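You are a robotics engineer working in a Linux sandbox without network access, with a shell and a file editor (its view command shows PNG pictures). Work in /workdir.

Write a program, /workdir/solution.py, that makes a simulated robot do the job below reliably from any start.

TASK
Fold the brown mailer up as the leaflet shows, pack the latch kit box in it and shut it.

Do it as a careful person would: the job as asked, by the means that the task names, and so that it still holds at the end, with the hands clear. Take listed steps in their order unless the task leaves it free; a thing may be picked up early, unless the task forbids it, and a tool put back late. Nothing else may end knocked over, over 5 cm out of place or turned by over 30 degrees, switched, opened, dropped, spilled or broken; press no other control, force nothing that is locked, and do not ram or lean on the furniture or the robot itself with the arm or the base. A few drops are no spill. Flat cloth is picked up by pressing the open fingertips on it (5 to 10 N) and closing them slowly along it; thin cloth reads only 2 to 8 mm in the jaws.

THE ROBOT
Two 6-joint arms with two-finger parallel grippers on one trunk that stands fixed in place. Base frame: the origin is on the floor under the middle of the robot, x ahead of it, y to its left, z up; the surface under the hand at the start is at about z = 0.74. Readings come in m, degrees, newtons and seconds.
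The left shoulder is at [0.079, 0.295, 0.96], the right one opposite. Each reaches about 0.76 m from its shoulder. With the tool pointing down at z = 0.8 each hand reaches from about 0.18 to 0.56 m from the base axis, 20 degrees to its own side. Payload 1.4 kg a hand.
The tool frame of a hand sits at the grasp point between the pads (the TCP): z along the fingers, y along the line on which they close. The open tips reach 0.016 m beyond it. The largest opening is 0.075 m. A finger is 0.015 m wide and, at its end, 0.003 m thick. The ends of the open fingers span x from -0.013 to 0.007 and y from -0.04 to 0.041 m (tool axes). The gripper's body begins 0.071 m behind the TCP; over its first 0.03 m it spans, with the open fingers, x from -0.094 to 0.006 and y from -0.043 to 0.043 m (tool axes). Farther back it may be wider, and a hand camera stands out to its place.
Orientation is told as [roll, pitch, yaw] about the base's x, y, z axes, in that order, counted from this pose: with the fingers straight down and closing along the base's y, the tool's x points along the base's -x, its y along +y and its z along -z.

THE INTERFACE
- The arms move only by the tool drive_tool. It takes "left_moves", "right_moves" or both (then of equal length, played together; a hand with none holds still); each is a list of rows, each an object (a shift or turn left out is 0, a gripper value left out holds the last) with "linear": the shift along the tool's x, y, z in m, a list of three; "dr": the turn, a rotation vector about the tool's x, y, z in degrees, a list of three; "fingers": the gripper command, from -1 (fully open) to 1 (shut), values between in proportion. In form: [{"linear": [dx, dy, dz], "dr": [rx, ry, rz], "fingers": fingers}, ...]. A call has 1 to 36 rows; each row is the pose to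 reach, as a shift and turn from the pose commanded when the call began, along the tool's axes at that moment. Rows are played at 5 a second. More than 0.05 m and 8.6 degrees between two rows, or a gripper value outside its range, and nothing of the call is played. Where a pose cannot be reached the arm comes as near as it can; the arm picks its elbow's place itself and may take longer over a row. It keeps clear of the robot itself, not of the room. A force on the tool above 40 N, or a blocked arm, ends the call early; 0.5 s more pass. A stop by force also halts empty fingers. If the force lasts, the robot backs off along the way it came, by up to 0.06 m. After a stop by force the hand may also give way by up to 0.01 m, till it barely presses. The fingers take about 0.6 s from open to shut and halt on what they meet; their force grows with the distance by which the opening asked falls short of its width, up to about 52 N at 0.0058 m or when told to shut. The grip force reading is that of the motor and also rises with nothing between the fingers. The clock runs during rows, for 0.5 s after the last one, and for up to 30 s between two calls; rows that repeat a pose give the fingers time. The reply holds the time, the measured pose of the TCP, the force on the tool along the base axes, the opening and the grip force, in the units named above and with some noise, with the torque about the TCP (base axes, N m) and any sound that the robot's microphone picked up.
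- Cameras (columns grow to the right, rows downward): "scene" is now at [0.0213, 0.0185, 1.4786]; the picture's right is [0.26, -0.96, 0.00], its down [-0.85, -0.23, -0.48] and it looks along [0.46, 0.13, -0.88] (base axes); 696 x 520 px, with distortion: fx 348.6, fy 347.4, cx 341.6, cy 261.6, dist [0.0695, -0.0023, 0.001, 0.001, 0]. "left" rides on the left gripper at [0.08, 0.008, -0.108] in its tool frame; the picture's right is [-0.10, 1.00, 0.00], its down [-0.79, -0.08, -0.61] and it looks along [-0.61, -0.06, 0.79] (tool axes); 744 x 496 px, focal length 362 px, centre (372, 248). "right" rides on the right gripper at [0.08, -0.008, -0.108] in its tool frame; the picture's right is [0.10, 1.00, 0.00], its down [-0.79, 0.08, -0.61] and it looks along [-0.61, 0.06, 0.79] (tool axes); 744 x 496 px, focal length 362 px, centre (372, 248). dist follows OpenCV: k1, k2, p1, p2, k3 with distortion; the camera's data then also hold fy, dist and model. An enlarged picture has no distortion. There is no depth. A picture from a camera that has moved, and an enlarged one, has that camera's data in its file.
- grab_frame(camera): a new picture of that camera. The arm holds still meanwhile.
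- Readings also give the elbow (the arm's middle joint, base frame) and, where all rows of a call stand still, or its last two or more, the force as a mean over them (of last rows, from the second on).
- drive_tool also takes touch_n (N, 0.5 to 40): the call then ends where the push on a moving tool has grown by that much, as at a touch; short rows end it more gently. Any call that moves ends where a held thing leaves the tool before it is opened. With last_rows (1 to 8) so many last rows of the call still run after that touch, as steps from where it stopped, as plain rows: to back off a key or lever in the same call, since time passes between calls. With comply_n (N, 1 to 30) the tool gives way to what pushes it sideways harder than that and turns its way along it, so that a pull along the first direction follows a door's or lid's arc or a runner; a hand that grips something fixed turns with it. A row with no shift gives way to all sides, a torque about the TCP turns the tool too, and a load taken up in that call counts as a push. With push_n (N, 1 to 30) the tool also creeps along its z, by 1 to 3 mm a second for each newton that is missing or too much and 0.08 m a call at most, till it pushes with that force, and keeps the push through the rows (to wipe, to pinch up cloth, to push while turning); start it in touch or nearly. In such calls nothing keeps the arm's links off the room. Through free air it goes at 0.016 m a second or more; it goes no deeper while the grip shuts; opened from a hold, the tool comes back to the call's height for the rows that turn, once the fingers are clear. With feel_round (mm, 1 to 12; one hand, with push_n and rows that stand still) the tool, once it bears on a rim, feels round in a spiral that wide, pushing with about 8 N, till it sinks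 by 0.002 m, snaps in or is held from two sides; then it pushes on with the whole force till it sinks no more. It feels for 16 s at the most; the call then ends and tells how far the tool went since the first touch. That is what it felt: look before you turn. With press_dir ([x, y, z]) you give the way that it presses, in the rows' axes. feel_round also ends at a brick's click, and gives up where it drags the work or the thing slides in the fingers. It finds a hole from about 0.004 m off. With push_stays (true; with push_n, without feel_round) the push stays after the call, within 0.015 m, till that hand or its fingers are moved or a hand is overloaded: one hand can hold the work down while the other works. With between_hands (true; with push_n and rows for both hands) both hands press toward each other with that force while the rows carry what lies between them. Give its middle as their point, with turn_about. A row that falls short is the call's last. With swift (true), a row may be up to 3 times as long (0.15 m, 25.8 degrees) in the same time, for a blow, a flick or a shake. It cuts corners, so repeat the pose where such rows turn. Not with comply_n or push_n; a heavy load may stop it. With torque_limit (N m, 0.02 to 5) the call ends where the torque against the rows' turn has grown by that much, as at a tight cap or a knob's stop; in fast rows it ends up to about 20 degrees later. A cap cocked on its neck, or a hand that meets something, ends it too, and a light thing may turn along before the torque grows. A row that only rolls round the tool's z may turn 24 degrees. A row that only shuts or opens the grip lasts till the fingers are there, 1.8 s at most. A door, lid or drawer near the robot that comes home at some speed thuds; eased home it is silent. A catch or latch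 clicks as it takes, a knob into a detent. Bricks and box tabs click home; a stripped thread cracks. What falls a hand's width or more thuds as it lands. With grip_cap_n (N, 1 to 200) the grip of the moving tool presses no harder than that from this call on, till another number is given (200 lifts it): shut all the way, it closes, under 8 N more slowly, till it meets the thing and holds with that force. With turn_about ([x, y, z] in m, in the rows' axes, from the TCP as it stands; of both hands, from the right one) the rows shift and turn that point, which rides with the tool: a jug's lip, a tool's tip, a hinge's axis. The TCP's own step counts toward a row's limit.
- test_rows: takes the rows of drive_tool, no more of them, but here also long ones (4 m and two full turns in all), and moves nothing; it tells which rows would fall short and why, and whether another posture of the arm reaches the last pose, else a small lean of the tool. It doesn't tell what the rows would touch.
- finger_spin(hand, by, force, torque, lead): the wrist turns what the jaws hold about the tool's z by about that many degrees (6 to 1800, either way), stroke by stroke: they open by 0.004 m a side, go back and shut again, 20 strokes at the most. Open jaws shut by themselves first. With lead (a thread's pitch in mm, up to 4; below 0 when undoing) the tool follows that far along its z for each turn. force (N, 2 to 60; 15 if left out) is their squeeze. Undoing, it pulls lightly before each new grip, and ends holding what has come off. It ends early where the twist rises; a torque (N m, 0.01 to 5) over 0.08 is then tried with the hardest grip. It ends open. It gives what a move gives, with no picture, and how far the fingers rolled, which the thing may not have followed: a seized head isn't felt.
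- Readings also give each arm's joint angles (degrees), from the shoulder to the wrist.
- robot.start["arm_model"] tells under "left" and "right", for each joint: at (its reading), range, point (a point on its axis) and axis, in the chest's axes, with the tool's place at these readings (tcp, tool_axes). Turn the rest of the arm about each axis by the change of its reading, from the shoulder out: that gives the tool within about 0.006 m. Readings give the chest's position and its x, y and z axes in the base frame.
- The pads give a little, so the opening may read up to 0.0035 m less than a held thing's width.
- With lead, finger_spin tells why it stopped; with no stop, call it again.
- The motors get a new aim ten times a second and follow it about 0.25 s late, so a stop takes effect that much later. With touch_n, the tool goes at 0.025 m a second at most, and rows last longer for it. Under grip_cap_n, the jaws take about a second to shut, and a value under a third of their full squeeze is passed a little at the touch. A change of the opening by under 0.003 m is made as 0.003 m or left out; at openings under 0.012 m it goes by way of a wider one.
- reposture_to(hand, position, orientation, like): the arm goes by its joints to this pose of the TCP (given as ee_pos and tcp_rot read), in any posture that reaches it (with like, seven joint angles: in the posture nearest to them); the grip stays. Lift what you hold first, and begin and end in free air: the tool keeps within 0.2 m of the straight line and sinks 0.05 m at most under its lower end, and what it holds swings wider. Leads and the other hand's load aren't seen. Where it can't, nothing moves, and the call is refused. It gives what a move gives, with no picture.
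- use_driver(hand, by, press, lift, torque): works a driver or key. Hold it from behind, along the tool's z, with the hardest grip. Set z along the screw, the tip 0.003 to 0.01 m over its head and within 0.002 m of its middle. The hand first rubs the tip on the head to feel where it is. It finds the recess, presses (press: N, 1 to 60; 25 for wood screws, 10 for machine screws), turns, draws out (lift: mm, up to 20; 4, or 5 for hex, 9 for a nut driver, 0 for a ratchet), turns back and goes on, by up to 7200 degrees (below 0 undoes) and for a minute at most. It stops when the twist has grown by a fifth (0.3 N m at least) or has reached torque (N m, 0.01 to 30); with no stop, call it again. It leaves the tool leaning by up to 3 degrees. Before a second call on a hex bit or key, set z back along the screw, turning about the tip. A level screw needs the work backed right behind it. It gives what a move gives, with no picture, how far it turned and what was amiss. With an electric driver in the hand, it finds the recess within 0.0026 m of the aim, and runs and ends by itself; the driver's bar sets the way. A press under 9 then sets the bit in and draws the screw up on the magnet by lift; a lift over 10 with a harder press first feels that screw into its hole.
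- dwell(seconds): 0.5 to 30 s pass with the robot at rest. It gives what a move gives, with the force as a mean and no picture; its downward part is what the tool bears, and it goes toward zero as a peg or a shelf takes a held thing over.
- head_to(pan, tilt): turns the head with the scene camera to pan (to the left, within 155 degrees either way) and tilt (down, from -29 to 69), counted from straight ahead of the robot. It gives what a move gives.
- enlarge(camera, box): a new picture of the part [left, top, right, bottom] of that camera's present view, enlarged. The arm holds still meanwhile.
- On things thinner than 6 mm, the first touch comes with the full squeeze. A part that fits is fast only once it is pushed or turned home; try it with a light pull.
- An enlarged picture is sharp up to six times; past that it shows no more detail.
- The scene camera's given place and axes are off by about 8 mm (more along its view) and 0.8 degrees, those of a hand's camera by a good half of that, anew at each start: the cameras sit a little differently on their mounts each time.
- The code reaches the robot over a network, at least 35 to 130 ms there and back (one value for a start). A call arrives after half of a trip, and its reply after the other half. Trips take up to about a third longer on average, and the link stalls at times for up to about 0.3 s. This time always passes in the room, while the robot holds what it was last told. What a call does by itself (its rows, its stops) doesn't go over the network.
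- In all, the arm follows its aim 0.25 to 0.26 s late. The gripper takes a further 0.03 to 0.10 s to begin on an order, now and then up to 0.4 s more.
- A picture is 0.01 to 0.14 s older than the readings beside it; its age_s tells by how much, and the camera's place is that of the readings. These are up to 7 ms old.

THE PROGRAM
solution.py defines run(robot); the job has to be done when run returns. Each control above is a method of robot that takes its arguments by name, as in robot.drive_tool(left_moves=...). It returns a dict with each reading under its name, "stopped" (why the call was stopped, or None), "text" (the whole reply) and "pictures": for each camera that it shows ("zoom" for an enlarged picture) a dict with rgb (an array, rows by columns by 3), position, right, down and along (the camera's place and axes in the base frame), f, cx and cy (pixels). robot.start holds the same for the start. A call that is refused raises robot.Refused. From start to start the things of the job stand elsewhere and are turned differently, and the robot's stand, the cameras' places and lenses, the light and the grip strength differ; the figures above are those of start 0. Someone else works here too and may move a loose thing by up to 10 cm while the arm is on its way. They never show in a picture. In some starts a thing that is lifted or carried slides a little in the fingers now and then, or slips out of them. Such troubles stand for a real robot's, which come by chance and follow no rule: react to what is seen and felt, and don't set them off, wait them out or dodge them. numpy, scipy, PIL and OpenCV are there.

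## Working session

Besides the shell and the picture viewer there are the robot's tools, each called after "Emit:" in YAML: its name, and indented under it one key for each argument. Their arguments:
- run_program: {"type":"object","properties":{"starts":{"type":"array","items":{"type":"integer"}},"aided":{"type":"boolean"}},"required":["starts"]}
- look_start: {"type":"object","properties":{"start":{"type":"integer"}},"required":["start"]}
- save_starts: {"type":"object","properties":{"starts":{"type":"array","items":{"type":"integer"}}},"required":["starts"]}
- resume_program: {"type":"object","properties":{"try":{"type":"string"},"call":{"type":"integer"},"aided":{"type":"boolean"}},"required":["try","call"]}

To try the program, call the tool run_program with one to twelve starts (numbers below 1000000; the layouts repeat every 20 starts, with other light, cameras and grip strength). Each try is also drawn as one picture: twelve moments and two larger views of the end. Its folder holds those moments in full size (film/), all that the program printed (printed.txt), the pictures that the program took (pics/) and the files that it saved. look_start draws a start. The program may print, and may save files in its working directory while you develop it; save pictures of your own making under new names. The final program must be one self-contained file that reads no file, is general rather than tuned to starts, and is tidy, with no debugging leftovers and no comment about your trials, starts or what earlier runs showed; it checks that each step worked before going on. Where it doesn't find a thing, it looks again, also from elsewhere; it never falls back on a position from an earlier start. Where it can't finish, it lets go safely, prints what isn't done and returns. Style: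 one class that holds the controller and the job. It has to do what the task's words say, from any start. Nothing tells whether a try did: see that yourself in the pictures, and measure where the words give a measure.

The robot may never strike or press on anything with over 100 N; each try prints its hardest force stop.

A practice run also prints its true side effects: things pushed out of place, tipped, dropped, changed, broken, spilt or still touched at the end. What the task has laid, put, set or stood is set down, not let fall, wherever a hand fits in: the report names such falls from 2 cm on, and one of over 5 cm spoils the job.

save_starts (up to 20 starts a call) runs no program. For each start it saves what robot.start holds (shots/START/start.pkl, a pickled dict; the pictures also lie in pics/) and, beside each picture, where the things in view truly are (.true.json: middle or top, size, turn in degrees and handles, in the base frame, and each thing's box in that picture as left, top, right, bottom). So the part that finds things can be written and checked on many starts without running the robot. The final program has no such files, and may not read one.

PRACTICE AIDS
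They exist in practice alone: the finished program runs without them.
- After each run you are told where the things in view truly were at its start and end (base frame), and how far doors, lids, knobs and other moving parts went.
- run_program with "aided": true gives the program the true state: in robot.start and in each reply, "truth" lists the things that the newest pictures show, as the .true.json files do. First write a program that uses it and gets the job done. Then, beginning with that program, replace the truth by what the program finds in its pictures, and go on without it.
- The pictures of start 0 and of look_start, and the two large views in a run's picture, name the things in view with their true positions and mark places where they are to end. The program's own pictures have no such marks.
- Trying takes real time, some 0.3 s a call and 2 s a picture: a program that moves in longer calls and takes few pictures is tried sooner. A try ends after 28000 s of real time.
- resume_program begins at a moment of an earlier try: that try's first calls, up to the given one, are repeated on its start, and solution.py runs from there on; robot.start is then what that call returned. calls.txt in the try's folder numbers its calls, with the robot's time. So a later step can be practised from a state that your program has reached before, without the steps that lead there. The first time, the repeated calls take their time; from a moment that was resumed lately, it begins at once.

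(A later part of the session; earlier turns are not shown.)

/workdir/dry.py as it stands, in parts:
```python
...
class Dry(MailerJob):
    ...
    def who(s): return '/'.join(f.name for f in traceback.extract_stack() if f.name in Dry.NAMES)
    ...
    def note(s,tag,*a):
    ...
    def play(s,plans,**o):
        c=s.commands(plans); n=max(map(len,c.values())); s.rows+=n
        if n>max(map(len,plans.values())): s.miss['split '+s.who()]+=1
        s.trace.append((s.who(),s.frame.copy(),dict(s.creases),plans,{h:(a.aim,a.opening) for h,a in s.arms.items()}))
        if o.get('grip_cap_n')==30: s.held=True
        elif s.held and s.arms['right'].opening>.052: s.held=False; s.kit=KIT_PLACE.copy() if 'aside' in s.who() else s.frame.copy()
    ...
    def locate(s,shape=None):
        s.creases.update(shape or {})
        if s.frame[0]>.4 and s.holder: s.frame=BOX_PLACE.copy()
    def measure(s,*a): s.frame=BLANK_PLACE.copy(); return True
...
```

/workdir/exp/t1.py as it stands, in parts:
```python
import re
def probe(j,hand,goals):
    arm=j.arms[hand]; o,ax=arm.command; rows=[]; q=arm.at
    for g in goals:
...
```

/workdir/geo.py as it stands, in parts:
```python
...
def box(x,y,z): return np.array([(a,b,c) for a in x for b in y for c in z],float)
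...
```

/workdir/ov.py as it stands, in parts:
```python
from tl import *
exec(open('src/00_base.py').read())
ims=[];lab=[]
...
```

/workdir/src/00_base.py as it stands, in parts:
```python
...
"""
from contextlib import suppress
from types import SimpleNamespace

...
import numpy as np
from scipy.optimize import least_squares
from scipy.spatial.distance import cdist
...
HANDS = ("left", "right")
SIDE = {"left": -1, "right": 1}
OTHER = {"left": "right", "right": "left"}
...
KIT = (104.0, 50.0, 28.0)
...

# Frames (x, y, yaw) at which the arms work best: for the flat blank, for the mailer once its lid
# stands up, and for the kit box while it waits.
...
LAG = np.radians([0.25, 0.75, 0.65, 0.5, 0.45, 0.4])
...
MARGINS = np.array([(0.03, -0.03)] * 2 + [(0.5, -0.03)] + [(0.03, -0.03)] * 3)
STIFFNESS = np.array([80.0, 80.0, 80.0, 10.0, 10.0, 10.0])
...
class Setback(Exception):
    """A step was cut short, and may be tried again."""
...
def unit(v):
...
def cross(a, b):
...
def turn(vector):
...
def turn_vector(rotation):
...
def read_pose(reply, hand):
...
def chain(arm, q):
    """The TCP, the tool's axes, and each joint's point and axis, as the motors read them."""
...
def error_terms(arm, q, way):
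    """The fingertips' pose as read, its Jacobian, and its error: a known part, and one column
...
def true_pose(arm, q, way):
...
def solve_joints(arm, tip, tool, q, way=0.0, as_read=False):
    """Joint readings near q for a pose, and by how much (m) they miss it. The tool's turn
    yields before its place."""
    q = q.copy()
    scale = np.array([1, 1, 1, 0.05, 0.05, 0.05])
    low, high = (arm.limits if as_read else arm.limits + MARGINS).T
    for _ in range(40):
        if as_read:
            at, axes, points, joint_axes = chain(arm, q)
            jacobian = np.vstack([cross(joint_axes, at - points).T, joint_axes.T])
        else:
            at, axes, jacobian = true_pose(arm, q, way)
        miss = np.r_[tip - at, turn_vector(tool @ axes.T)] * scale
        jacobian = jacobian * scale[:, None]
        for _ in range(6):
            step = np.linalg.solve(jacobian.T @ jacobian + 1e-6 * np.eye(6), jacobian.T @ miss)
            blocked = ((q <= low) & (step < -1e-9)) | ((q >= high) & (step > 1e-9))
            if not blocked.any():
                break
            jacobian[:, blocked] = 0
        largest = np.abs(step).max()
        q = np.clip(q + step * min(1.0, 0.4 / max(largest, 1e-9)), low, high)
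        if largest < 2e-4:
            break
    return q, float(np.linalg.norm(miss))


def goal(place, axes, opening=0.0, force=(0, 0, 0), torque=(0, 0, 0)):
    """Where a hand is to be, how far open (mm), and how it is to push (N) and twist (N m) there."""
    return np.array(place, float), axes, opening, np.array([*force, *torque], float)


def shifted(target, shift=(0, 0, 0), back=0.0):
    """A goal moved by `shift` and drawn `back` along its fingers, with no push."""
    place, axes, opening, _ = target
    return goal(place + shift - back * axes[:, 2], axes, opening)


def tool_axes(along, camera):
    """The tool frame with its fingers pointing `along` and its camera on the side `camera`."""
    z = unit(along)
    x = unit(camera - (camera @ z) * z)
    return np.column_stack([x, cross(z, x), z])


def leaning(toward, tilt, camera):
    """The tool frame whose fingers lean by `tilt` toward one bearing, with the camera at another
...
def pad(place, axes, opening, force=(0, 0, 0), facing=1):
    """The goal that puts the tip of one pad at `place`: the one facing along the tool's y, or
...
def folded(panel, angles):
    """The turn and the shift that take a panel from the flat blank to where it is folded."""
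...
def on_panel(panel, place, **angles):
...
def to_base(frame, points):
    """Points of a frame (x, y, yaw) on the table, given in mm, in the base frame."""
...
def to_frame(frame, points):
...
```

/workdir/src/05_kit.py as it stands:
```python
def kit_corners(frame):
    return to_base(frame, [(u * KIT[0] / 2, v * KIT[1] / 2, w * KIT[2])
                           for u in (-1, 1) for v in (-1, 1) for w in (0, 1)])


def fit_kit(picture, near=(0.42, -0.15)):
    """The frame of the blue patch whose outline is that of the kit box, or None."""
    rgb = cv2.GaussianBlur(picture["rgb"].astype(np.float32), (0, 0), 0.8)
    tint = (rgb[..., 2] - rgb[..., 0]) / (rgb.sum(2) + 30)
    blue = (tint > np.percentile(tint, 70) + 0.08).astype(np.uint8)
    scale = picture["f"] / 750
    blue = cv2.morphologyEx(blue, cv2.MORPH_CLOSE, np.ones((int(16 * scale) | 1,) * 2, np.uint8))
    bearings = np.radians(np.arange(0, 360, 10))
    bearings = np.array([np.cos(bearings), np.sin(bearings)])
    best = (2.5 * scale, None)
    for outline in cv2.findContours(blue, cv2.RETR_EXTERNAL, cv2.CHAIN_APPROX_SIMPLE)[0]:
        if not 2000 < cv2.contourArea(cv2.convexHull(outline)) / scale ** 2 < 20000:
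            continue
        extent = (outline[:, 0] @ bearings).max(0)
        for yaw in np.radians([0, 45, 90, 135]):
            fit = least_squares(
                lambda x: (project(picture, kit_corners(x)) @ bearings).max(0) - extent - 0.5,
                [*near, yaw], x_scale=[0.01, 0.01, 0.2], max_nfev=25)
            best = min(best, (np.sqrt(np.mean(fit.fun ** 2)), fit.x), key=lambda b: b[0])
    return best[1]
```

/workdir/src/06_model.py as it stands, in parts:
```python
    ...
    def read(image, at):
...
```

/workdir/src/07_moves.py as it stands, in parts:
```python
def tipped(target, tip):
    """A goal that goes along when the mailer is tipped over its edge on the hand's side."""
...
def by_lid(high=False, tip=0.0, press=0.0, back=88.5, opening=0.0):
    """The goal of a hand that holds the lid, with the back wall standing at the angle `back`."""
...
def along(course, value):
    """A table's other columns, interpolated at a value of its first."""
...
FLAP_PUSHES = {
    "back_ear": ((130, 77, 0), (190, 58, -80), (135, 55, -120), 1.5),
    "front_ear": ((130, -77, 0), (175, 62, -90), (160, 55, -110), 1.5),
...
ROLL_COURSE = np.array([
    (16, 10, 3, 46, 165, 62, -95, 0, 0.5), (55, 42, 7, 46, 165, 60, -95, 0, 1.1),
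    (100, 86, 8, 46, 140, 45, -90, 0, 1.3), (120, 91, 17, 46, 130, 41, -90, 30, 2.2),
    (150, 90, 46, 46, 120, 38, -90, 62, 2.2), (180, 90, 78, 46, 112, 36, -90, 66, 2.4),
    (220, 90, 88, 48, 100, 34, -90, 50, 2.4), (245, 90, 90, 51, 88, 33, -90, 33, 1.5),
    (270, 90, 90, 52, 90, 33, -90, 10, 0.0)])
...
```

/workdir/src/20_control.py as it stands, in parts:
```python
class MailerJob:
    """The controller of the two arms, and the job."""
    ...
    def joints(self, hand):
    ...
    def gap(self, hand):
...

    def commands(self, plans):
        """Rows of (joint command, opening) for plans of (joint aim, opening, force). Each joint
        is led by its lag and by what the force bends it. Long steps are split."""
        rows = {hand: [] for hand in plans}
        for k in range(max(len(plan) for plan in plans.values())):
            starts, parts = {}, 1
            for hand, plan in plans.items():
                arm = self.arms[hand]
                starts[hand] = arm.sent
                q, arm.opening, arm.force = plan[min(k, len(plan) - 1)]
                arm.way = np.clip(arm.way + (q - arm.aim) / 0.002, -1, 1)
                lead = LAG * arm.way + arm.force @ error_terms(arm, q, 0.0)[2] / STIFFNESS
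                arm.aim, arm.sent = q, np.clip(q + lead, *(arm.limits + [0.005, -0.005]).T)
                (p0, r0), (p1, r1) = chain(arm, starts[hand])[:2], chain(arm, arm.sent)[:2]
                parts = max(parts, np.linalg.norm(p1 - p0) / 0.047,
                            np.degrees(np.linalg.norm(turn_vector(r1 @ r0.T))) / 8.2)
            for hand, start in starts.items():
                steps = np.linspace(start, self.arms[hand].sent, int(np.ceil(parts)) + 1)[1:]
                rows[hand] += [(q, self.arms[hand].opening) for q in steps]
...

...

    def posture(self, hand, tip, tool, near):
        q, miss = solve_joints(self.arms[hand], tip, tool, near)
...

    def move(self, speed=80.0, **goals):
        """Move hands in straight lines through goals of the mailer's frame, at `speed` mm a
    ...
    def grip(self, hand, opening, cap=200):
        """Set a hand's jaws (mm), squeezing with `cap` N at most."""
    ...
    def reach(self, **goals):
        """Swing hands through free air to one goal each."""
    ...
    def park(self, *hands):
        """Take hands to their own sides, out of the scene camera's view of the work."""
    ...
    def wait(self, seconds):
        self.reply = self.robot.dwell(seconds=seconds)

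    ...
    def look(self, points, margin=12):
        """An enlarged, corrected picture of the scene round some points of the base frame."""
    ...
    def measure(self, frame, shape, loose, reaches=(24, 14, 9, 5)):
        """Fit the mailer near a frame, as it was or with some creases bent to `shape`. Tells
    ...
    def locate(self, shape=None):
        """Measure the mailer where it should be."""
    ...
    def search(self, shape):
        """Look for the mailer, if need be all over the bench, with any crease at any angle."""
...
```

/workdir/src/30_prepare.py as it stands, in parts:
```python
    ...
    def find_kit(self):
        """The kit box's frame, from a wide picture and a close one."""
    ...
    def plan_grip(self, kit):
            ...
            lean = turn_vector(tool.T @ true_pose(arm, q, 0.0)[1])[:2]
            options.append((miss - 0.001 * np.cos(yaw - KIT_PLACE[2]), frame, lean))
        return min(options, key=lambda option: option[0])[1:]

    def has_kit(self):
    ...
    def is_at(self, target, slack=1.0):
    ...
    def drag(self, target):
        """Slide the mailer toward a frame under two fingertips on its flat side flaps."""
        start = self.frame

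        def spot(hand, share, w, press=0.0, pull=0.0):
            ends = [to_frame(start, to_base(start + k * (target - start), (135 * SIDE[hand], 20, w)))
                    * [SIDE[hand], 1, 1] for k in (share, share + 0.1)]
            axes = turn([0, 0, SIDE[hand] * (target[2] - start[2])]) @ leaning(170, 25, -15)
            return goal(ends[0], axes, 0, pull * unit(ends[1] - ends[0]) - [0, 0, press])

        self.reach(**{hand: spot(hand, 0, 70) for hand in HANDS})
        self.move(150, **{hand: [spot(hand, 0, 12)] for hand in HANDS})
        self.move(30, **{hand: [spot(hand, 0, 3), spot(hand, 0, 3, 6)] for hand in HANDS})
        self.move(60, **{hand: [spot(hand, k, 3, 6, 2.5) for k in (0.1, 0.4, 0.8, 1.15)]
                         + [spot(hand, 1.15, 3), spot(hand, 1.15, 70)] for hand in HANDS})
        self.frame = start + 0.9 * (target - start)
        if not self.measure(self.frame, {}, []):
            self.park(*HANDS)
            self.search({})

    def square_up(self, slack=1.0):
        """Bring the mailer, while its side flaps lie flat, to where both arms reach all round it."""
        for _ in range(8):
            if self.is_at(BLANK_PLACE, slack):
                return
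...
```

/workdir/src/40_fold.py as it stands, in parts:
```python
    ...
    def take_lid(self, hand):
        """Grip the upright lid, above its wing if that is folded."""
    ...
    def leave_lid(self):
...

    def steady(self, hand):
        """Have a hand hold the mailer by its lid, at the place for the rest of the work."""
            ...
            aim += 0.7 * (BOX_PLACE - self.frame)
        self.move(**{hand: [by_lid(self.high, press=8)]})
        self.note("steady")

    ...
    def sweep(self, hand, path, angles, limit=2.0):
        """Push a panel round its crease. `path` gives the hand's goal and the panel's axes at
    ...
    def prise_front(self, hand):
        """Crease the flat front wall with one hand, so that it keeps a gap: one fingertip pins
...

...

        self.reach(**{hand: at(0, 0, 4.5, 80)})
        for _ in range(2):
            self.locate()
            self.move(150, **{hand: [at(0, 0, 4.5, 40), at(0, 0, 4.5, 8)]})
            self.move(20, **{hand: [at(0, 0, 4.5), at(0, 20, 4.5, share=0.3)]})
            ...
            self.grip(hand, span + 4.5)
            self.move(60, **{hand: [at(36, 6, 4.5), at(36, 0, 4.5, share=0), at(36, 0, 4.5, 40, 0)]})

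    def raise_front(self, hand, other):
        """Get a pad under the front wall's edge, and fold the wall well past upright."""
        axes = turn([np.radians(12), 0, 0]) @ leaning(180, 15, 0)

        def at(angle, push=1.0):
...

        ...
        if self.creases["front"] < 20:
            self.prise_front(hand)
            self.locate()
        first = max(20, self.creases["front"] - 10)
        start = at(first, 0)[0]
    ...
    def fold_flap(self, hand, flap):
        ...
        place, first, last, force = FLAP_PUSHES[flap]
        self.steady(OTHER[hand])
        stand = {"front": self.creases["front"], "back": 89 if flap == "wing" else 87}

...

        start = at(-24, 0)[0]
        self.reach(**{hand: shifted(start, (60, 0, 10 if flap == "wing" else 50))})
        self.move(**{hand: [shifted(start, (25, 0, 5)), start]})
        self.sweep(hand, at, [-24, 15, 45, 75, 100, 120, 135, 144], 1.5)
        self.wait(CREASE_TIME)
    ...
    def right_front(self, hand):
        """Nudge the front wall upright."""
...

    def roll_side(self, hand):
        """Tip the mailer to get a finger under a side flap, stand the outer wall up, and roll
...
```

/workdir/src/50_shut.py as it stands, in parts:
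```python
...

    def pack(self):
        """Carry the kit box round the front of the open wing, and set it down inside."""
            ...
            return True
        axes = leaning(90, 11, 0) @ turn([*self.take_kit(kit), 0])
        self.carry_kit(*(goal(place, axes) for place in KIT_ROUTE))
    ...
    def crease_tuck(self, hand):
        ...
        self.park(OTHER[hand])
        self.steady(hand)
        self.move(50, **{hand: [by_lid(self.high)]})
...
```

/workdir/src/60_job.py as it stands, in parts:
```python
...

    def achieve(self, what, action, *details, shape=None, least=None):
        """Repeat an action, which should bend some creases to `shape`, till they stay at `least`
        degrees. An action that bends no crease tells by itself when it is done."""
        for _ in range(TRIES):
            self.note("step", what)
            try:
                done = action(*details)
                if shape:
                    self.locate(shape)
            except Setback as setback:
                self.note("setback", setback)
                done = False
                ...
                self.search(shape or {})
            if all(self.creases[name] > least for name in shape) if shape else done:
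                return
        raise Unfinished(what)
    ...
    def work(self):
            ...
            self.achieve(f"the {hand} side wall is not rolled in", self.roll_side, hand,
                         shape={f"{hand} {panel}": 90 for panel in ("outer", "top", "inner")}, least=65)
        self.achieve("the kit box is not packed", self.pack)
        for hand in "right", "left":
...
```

```bash
cd /workdir; mkdir -p old/v80 && cp src/*.py old/v80/; python3 - <<'E'
import re
def sub(path, old, new):
    s=open(path).read(); assert s.count(old)==1,(path,old[:50],s.count(old)); open(path,'w').write(s.replace(old,new))
def between(path, a, b, new):
    s=open(path).read(); i=s.index(a); k=s.index(b,i) if b else len(s); open(path,'w').write(s[:i]+new+s[k:])
B='src/00_base.py'
between(B,"    q = q.copy()\n    scale","def goal(",'''    scale = np.array([1, 1, 1, 0.05, 0.05, 0.05])
    low, high = (arm.limits if as_read else arm.limits + MARGINS).T
    q, best = np.clip(q, low, high), (None, np.inf)
    for _ in range(50):
        if as_read:
            at, axes, points, joint_axes = chain(arm, q)
            jacobian = np.vstack([cross(joint_axes, at - points).T, joint_axes.T])
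        else:
            at, axes, jacobian = true_pose(arm, q, way)
        miss = np.r_[tip - at, turn_vector(tool @ axes.T)] * scale
        if np.linalg.norm(miss) < best[1]:
            best = q, np.linalg.norm(miss)
            slope = np.vstack([jacobian * scale[:, None], 1e-3 * np.eye(6)])
            step = lsq_linear(slope, np.r_[miss, np.zeros(6)], method="bvls",
                              bounds=(np.maximum(low - q, -0.4), np.minimum(high - q, 0.4))).x
        else:
            step = step / 2
        if np.abs(step).max() < 1e-4:
            break
        q = best[0] + step
    return best


def split_rows(arms, starts, rows):
    """Rows of (joint command, opening) for each hand, with long steps split. Near a stretched
    elbow or wrist the steps are short, as the links follow the motors only slowly there."""
    fine = {hand: [] for hand in rows}
    for ends in zip(*rows.values()):
        parts = 1
        for hand, (q, _) in zip(rows, ends):
            (p0, r0), (p1, r1) = chain(arms[hand], starts[hand])[:2], chain(arms[hand], q)[:2]
            stretch = 1 / np.maximum(np.sin([starts[hand], q] * np.array([0, 0, 0.5, 0, 1, 0])), 0.2)
            parts = max(parts, np.linalg.norm(p1 - p0) / 0.047,
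                        np.degrees(np.linalg.norm(turn_vector(r1 @ r0.T))) / 8.2,
                        *np.abs(stretch[1] - stretch[0])[[2, 4]] / [0.1, 0.4])
        for hand, (q, opening) in zip(rows, ends):
            steps = np.linspace(starts[hand], q, int(np.ceil(parts)) + 1)[1:]
            fine[hand] += [(step, opening) for step in steps]
        starts = {hand: q for hand, (q, _) in zip(rows, ends)}
    return fine


''')
sub(B,"import least_squares","import least_squares, lsq_linear")
sub(B,'"""\nfrom contextlib','"""\nimport re\nfrom contextlib')
between(B,"# Frames (x, y, yaw) at","KIT_PLACE",'''# Frames (x, y, yaw) at which the arms work best: for the flat blank, for folding the small flaps,
# for rolling the side walls in, for shutting the lid, and for the kit box while it waits.
BLANK_PLACE = np.array([0.36, 0.03, -np.pi / 2])
FLAP_PLACE = np.array([0.385, 0.02, -np.pi / 2])
BOX_PLACE = np.array([0.415, 0.03, -np.pi / 2])
LID_PLACE = np.array([0.41, 0.0, -np.pi / 2])
''')
C='src/20_control.py'
between(C,"    def commands(","    def posture(",'''    def lead(self, hand, plan):
        """Rows of (joint command, opening) for a plan of (joint aim, opening, force). Each joint
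        is led by its lag and by what the force bends it."""
        arm, rows = self.arms[hand], []
        for q, arm.opening, arm.force in plan:
            arm.way = np.clip(arm.way + (q - arm.aim) / 0.002, -1, 1)
            lead = LAG * arm.way + arm.force @ error_terms(arm, q, 0.0)[2] / STIFFNESS
            arm.aim, arm.sent = q, np.clip(q + lead, *(arm.limits + [0.005, -0.005]).T)
            rows.append((arm.sent, arm.opening))
        return rows

    def hear(self, reply):
        self.reply = reply
        self.clicks += str(reply.get("heard")).count("click")

    def send(self, rows, options):
        """One call of the robot. Tells why it was cut short, if it was."""
        moves = {hand + "_moves": [] for hand in rows}
        for hand in rows:
            arm = self.arms[hand]
            origin, axes = arm.command
            for q, opening in rows[hand]:
                arm.command = chain(arm, q)[:2]
                moves[hand + "_moves"].append({
                    "linear": (axes.T @ (arm.command[0] - origin)).tolist(),
                    "dr": np.degrees(turn_vector(axes.T @ arm.command[1])).tolist(),
                    "fingers": float(np.clip(1 - opening / 0.0375, -1, 1))})
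        try:
            self.hear(self.robot.drive_tool(**moves, **options))
        except self.robot.Refused as refusal:
            return str(refusal)
        return self.reply["stopped"] or "out of reach" in self.reply["text"] and "a pose was out of reach"

    def play(self, plans, **options):
        """Play the hands' plans. The robot stops whenever card slides from between two pads;
        unless that card was meant to be held, the move is taken up again."""
        carrying, resumed = self.has_kit(), 0
        starts = {hand: arm.sent for hand, arm in self.arms.items()}
        rows = split_rows(self.arms, starts, {hand: self.lead(hand, plans[hand]) for hand in plans})
        while count := len(next(iter(rows.values()))):
            done = int(np.ceil(count / np.ceil(count / 36)))
            trouble = self.send({hand: rows[hand][:done] for hand in rows}, options)
            if not trouble:
                rows = {hand: rows[hand][done:] for hand in rows}
                continue
            starts = {hand: self.joints(hand) for hand in HANDS}
            for hand, arm in self.arms.items():
                arm.command = read_pose(self.reply, hand)
            slid, resumed = re.search(r"row (\\d+).*held thing left", trouble), resumed + 1
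            if not slid or carrying or resumed > 4 or self.holder and self.gap(self.holder) < 0.5:
                for hand, arm in self.arms.items():
                    arm.aim = arm.sent = starts[hand]
                    arm.way, arm.force = np.zeros(6), np.zeros(6)
                raise Setback(trouble)
            rows = split_rows(self.arms, starts, {
                hand: rows.get(hand, [(arm.sent, arm.opening)] * count)[int(slid[1]) - 1:]
                for hand, arm in self.arms.items()})

''')
sub(C,"self.reply = self.robot.dwell(seconds=seconds)","self.hear(self.robot.dwell(seconds=seconds))")
P='src/30_prepare.py'
between(P,"        start = self.frame\n","        if not self.measure(self.frame, {}, []):",'''        start = self.frame

        def place(hand, share, w):
            spot = to_base(start + share * (target - start), (135 * SIDE[hand], 20, w))
            return to_frame(start, spot) * [SIDE[hand], 1, 1]

        def at(hand, share, w, press=0.0, pull=0.0):
            axes = turn([0, 0, SIDE[hand] * (target[2] - start[2])]) @ leaning(170, 25, -15)
            way = unit(place(hand, share + 0.1, w) - place(hand, share, w))
            return goal(place(hand, share, w), axes, 0, (pull * way - [0, 0, press]) * loads[hand])

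        # The finger that has farther to go presses harder, or the card would stay behind it.
        ways = {hand: np.linalg.norm(place(hand, 1, 0) - place(hand, 0, 0)) for hand in HANDS}
        loads = {hand: 3 + 7 * way / max(ways.values()) for hand, way in ways.items()}
        self.reach(**{hand: at(hand, 0, 70) for hand in HANDS})
        self.move(150, **{hand: [at(hand, 0, 12)] for hand in HANDS})
        self.move(30, **{hand: [at(hand, 0, 3), at(hand, 0, 3, 1)] for hand in HANDS})
        self.move(max(20, max(ways.values()) / 4),
                  **{hand: [at(hand, k, 3, 1, 0.55) for k in (0.1, 0.4, 0.8, 1.1)] for hand in HANDS})
        self.move(**{hand: [at(hand, 1.05, 3), at(hand, 1.05, 70)] for hand in HANDS})
        self.frame = target.copy()
''')
sub(P,'''        for _ in range(8):
            if self.is_at(BLANK_PLACE, slack):''','''        for count in range(8):
            if self.is_at(BLANK_PLACE, max(slack, count / 2)):''')
F='src/40_fold.py'
between(F,"    def steady(","        self.move(**{hand: [by_lid(self.high, press=8)]})\n        self.note(\"steady\")",'''    def steady(self, hand, place):
        """Have a hand hold the mailer by its lid, and slide it to a place."""
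        if self.holder != hand:
            self.take_lid(hand)
            self.locate({"back": 88.5})
        aim = place + [0.008, 0, 0] * np.sign(place - self.frame)
        for _ in range(3):
            if self.is_at(place, 1.3):
                break
            self.move(**{hand: [by_lid(self.high)]})
            self.frame = aim.copy()
            self.move(40, **{hand: [by_lid(self.high)]})
            self.locate()
            aim += 0.7 * (place - self.frame)
''')
sub(F,'''        self.reach(**{hand: at(0, 0, 4.5, 80)})
        for _ in range(2):
            self.locate()
''','''        self.reach(**{hand: at(0, 0, 4.5, 80)})
        self.locate()
        for _ in range(4):
''')
sub(F,'''at(36, 0, 4.5, 40, 0)]})
''','''at(36, 0, 4.5, 40, 0)]})
            self.locate({"front": 20})
            if self.creases["front"] > 20:
                return
        raise Setback("the front wall's edge kept slipping off the pad")
''')
sub(F,'''            self.prise_front(hand)
            self.locate()
''','''            self.park(other)
            self.prise_front(hand)
''')
sub(F,"self.steady(OTHER[hand])\n        stand","self.steady(OTHER[hand], FLAP_PLACE)\n        stand")
sub(F,'''        start = at(-24, 0)[0]
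        self.reach(**{hand: shifted(start, (60, 0, 10 if flap == "wing" else 50))})
        self.move(**{hand: [shifted(start, (25, 0, 5)), start]})
        self.sweep(hand, at, [-24, 15,''','''        behind = min(self.creases[f"{hand} {flap}"], 0) - 18
        start = at(behind, 0)[0]
        self.reach(**{hand: shifted(start, (60, -10 * (flap != "front_ear"), 40 * (flap != "wing")))})
        self.move(**{hand: [shifted(start, (25, 0, 5)), start]})
        self.sweep(hand, at, [behind, 15,''')
between(F,"    def roll_side(",None,'''    def lift_side(self, hand):
        """Tip the mailer to get a finger under a side flap, and stand the flap up."""
        other = OTHER[hand]
        if self.creases["front"] < 83:
            self.right_front(hand)
        # A wing that leans forward would catch the rising flap, so the lid leans back if it can.
        back = 76 if self.creases[other + " outer"] < 45 else 86
        axes = rolling(16)[0][1]
        self.reach(**{hand: goal((260, -5, 70), axes)})
        self.move(**{hand: [goal((245, -5, 9), axes)], other: [by_lid(tip=7, back=back)]})
        self.note("tipped")
        self.move(50, **{hand: [goal((210, -5, 9), axes), goal((207, -5, 25), axes)]})
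        self.move(50, **{hand: [rolling(22)[0], rolling(26)[0]],
                         other: [by_lid(back=back), by_lid(back=back, press=8)]})
        self.sweep(hand, rolling, [26, 55, 85, 110, 120, 135], 1.0)
        self.move(**{other: [by_lid(press=8)]})

    def catch_side(self, hand, slope):
        """Get the jaws round a side flap that is rolled part of the way, and stand it up again."""
        place, axes, opening, _ = rolling(slope)[0]
        lean = max(87 - self.creases[hand + " outer"], 0)
        goals = [tipped(goal(place, axes, min(opening + 12, 75)), share * lean) for share in (1, 0.5, 0)]
        self.reach(**{hand: shifted(goals[0], back=90)})
        self.move(50, **{hand: goals})
        self.note("caught")

    def roll_side(self, hand):
        """Roll a side flap over the ears into the box."""
        self.steady(OTHER[hand], BOX_PLACE)
        slope = min(82 + self.creases[hand + " top"] + self.creases[hand + " inner"], 245)
        if slope > 135:
            self.catch_side(hand, slope)
        else:
            self.lift_side(hand)
            slope = 135
        self.sweep(hand, rolling, [slope, *(s for s in (150, 165, 180, 200, 220) if s > slope), 245], 1.0)
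        self.move(**{hand: [rolling(270)[0]]})
        self.note("closed")
        self.latch(hand)

    def latch(self, hand):
        """Pinch a rolled wall lightly, and press with the palm till both tabs have clicked."""
        axes = leaning(90, 45, -90)

        def at(w, opening, press=0.0):
            return goal((88.5, 25, w), axes, opening, (0, 0, -press), (0.04 * press, 0, 0))

        self.move(30, **{hand: [goal((88.5, -5, 18), leaning(90, 33, -90), 17), at(18, 17), at(16, 9)]})
        for pinch, press in (3, 20), (7, 24), (3, 27):
            self.grip(hand, 0, pinch)
            self.move(20, **{hand: [at(10, 0, 4), at(8, 0, press), at(8, 0, press)]})
            self.note("pressed")
            self.move(20, **{hand: [at(12, 0)]})
            if self.clicks >= 2:
                break
        self.grip(hand, 25)
        self.move(**{hand: [shifted(at(12, 25), back=100), goal((190, -30, 110), axes, 25)]})
''')
M='src/07_moves.py'
s=open(M).read().replace('(190, 58, -80)','(180, 58, -85)').rstrip()+'''


def rolling(slope):
    """The goal of the hand that rolls a side wall in, and the inner wall's axes, at a slope."""
    outer, top, far, *lean, opening, push = along(ROLL_COURSE, slope)
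    angles = {"outer": outer, "top": top, "inner": slope - outer - top}
    face = folded("inner", angles)[0]
    place = on_panel("inner", (163.1 + far, -5, -2 * (slope < 200)), **angles)
    return pad(place, leaning(*lean), opening, push * face[:, 2], facing=-1), face


'''
open(M,'w').write(s)
K='src/05_kit.py'
between(K,"def kit_corners","    rgb = ",'''def kit_corners(frame, low=0.0):
    return to_base(frame, [(u * KIT[0] / 2, v * KIT[1] / 2, w)
                           for u in (-1, 1) for v in (-1, 1) for w in (low, KIT[2])])


def fit_kit(picture, near=(0.42, -0.15), low=0.0):
    """The frame of the blue patch whose outline is that of the kit box, or None. Under the
    height `low` the box may lie in shadow."""
''')
sub(K,"kit_corners(x))","kit_corners(x, low))")
S='src/50_shut.py'
between(S,"    def pack(","        axes = leaning(90, 11",'''    def is_packed(self):
        picture = self.look(to_base(self.frame, [(-100, -70, 0), (100, 70, 70)]), 25)
        for low in 25, 12, 0:
            kit = fit_kit(picture, self.frame[:2], low)
            if kit is not None:
                return np.all(np.abs(to_frame(self.frame, kit_corners(kit)))[:, :2] < (92, 66))
        return False

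    def pack(self):
        """Carry the kit box round the front of the open wing, and set it down inside."""
        self.leave_lid()
        self.park(*HANDS)
        if self.is_packed():
            return True
        kit = self.find_kit()
''')
sub(S,"self.steady(hand)","self.steady(hand, LID_PLACE)")
J='src/60_job.py'
sub(J,"shape=None, least=None):","shape=None, least=None, clicks=0):")
sub(J,'''till they stay at `least`
        degrees. An action that bends no crease tells by itself when it is done."""
''','''till they stay at `least`
        degrees and so many clicks were heard. An action that bends no crease tells by itself
        when it is done."""
        self.clicks = 0
''')
sub(J,'''            if all(self.creases[name] > least for name in shape) if shape else done:
''','''            if shape:
                done = all(self.creases[name] > least for name in shape) and self.clicks >= clicks
            if done:
''')
sub(J,'''for panel in ("outer", "top", "inner")}, least=65)''','''for panel in ("outer", "top", "inner")},
                         least=65, clicks=2)''')
sub('dry.py',"c=s.commands(plans)","c=split_rows(s.arms,{h:a.sent for h,a in s.arms.items()},{h:s.lead(h,p) for h,p in plans.items()})")
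sub('dry.py',"        if n>max(map(len,plans.values())): s.miss['split '+s.who()]+=1\n","")
sub('dry.py',"        if s.frame[0]>.4 and s.holder: s.frame=BOX_PLACE.copy()","        if 'prise_front' in s.who() and shape: s.creases['front']=25\n    def is_packed(s): return np.allclose(s.kit,s.frame)\n    def steady(s,h,p):\n        s.frame=p.copy(); MailerJob.steady(s,h,p)\n    def latch(s,h): s.clicks=2; MailerJob.latch(s,h)")
E
time OMP_NUM_THREADS=1 python3 rng.py
```

```text
0 survey/calibrate left 107..152 13..70 55..125 -74..109 | at min elbow [ 21.  11. 107.  51.  90.   0.]
0 survey/calibrate right 51..130 -2..71 59..122 -74..101 | at min elbow [52. 47. 51. 70. 90. -0.]
0 clear_kit/set_kit_aside/carry_kit right 34..65 57..72 90..90 -48..18 | at min elbow [ 12.  72.  34.  72.  90. -48.]
0 clear_kit/set_kit_aside right 31..36 70..78 90..90 -48..-48 | at min elbow [ 12.  71.  31.  77.  90. -48.]
0 clear_kit/set_kit_aside/grip right 36..36 70..70 90..90 -48..-48 | at min elbow [ 12.  73.  36.  70.  90. -48.]
0 clear_kit/park right 36..108 72..78 90..90 -47..-31 | at min elbow [  9.  64.  36.  78.  90. -47.]
1 raise_back/reach left 38..109 30..64 30..46 -61..-1 | at min elbow [-7. 75. 38. 64. 30. -1.]
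1 raise_back left 40..105 -9..61 15..30 -1..36 | at min elbow [-7. 76. 40. 61. 30. -1.]
1 raise_back/sweep left 65..109 -10..10 15..19 28..37 | at min elbow [ 2. 73. 65. 10. 19. 28.]
2 raise_back left 74..140 -17..57 12..28 -14..40 | at min elbow [ 3. 70. 74. -6. 16. 39.]
2 raise_back/sweep left 112..143 -21..-6 17..28 29..39 | at min elbow [  3.  40. 112. -13.  17.  39.]
2 fold_flap/steady/steady/take_lid/reach left 74..79 58..73 13..32 -88..-19 | at min elbow [  1.  39.  74.  73.  32. -88.]
12 pack/take_kit/reach right 31..102 73..79 90..90 -48..-33 | at min elbow [ 12.  67.  31.  79.  90. -48.]
12 pack/take_kit right 31..36 70..78 90..90 -48..-48 | at min elbow [ 12.  72.  31.  76.  90. -48.]
12 pack/take_kit/grip right 36..36 70..70 90..90 -48..-48 | at min elbow [ 12.  73.  36.  70.  90. -48.]
12 pack/take_kit/carry_kit right 34..34 72..72 90..90 -48..-48 | at min elbow [ 12.  72.  34.  72.  90. -48.]
14 crease_tuck right 81..154 -86..45 35..59 -89..-61 | at min elbow [ 16.  29.  81.  45.  35. -61.]
15 shut_lid/tuck_in right 41..130 3..84 43..48 -75..-57 | at min elbow [ 17.  42.  41.  84.  46. -66.]
15 shut_lid/tuck_in/sweep right 52..129 -10..67 45..63 -57..-51 | at min elbow [ 24.  42.  52.  67.  47. -57.]
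{'crease_tuck right': 2}
real	0m2.747s
user	0m2.511s
sys	0m0.121s
```

```bash
cd /workdir; ls; wc -l src/*; cat mk.sh; cat exp/all.py
```

```text
clear.py
dry.py
exp
geo.py
mk.sh
o.py
o2.py
old
ov.py
pics
rng.py
runs
shots
show.py
solution.py
src
start0
sum.py
tl.py
v
vt.py
  450 src/00_base.py
   28 src/05_kit.py
  208 src/06_model.py
   60 src/07_moves.py
  322 src/20_control.py
  120 src/30_prepare.py
  284 src/40_fold.py
   81 src/50_shut.py
   70 src/60_job.py
   99 src/90_dev.py
 1722 total
#!/bin/bash
# build a development solution.py: mk.sh exp/<file>.py
cd /workdir; cat src/[0-8]*.py src/9*.py $1 > solution.py; python3 -c "import ast;ast.parse(open('solution.py').read())"
def experiment(j):
    j.work()
Batches run in PARALLEL (>=4). ~1.8k tokens per start in reply. sum.py RUN [regex]. Out of reach in last row resets the command.
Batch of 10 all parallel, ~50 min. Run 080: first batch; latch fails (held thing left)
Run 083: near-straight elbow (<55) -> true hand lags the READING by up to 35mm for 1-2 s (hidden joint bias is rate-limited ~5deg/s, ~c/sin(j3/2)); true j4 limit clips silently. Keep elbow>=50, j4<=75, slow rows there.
```

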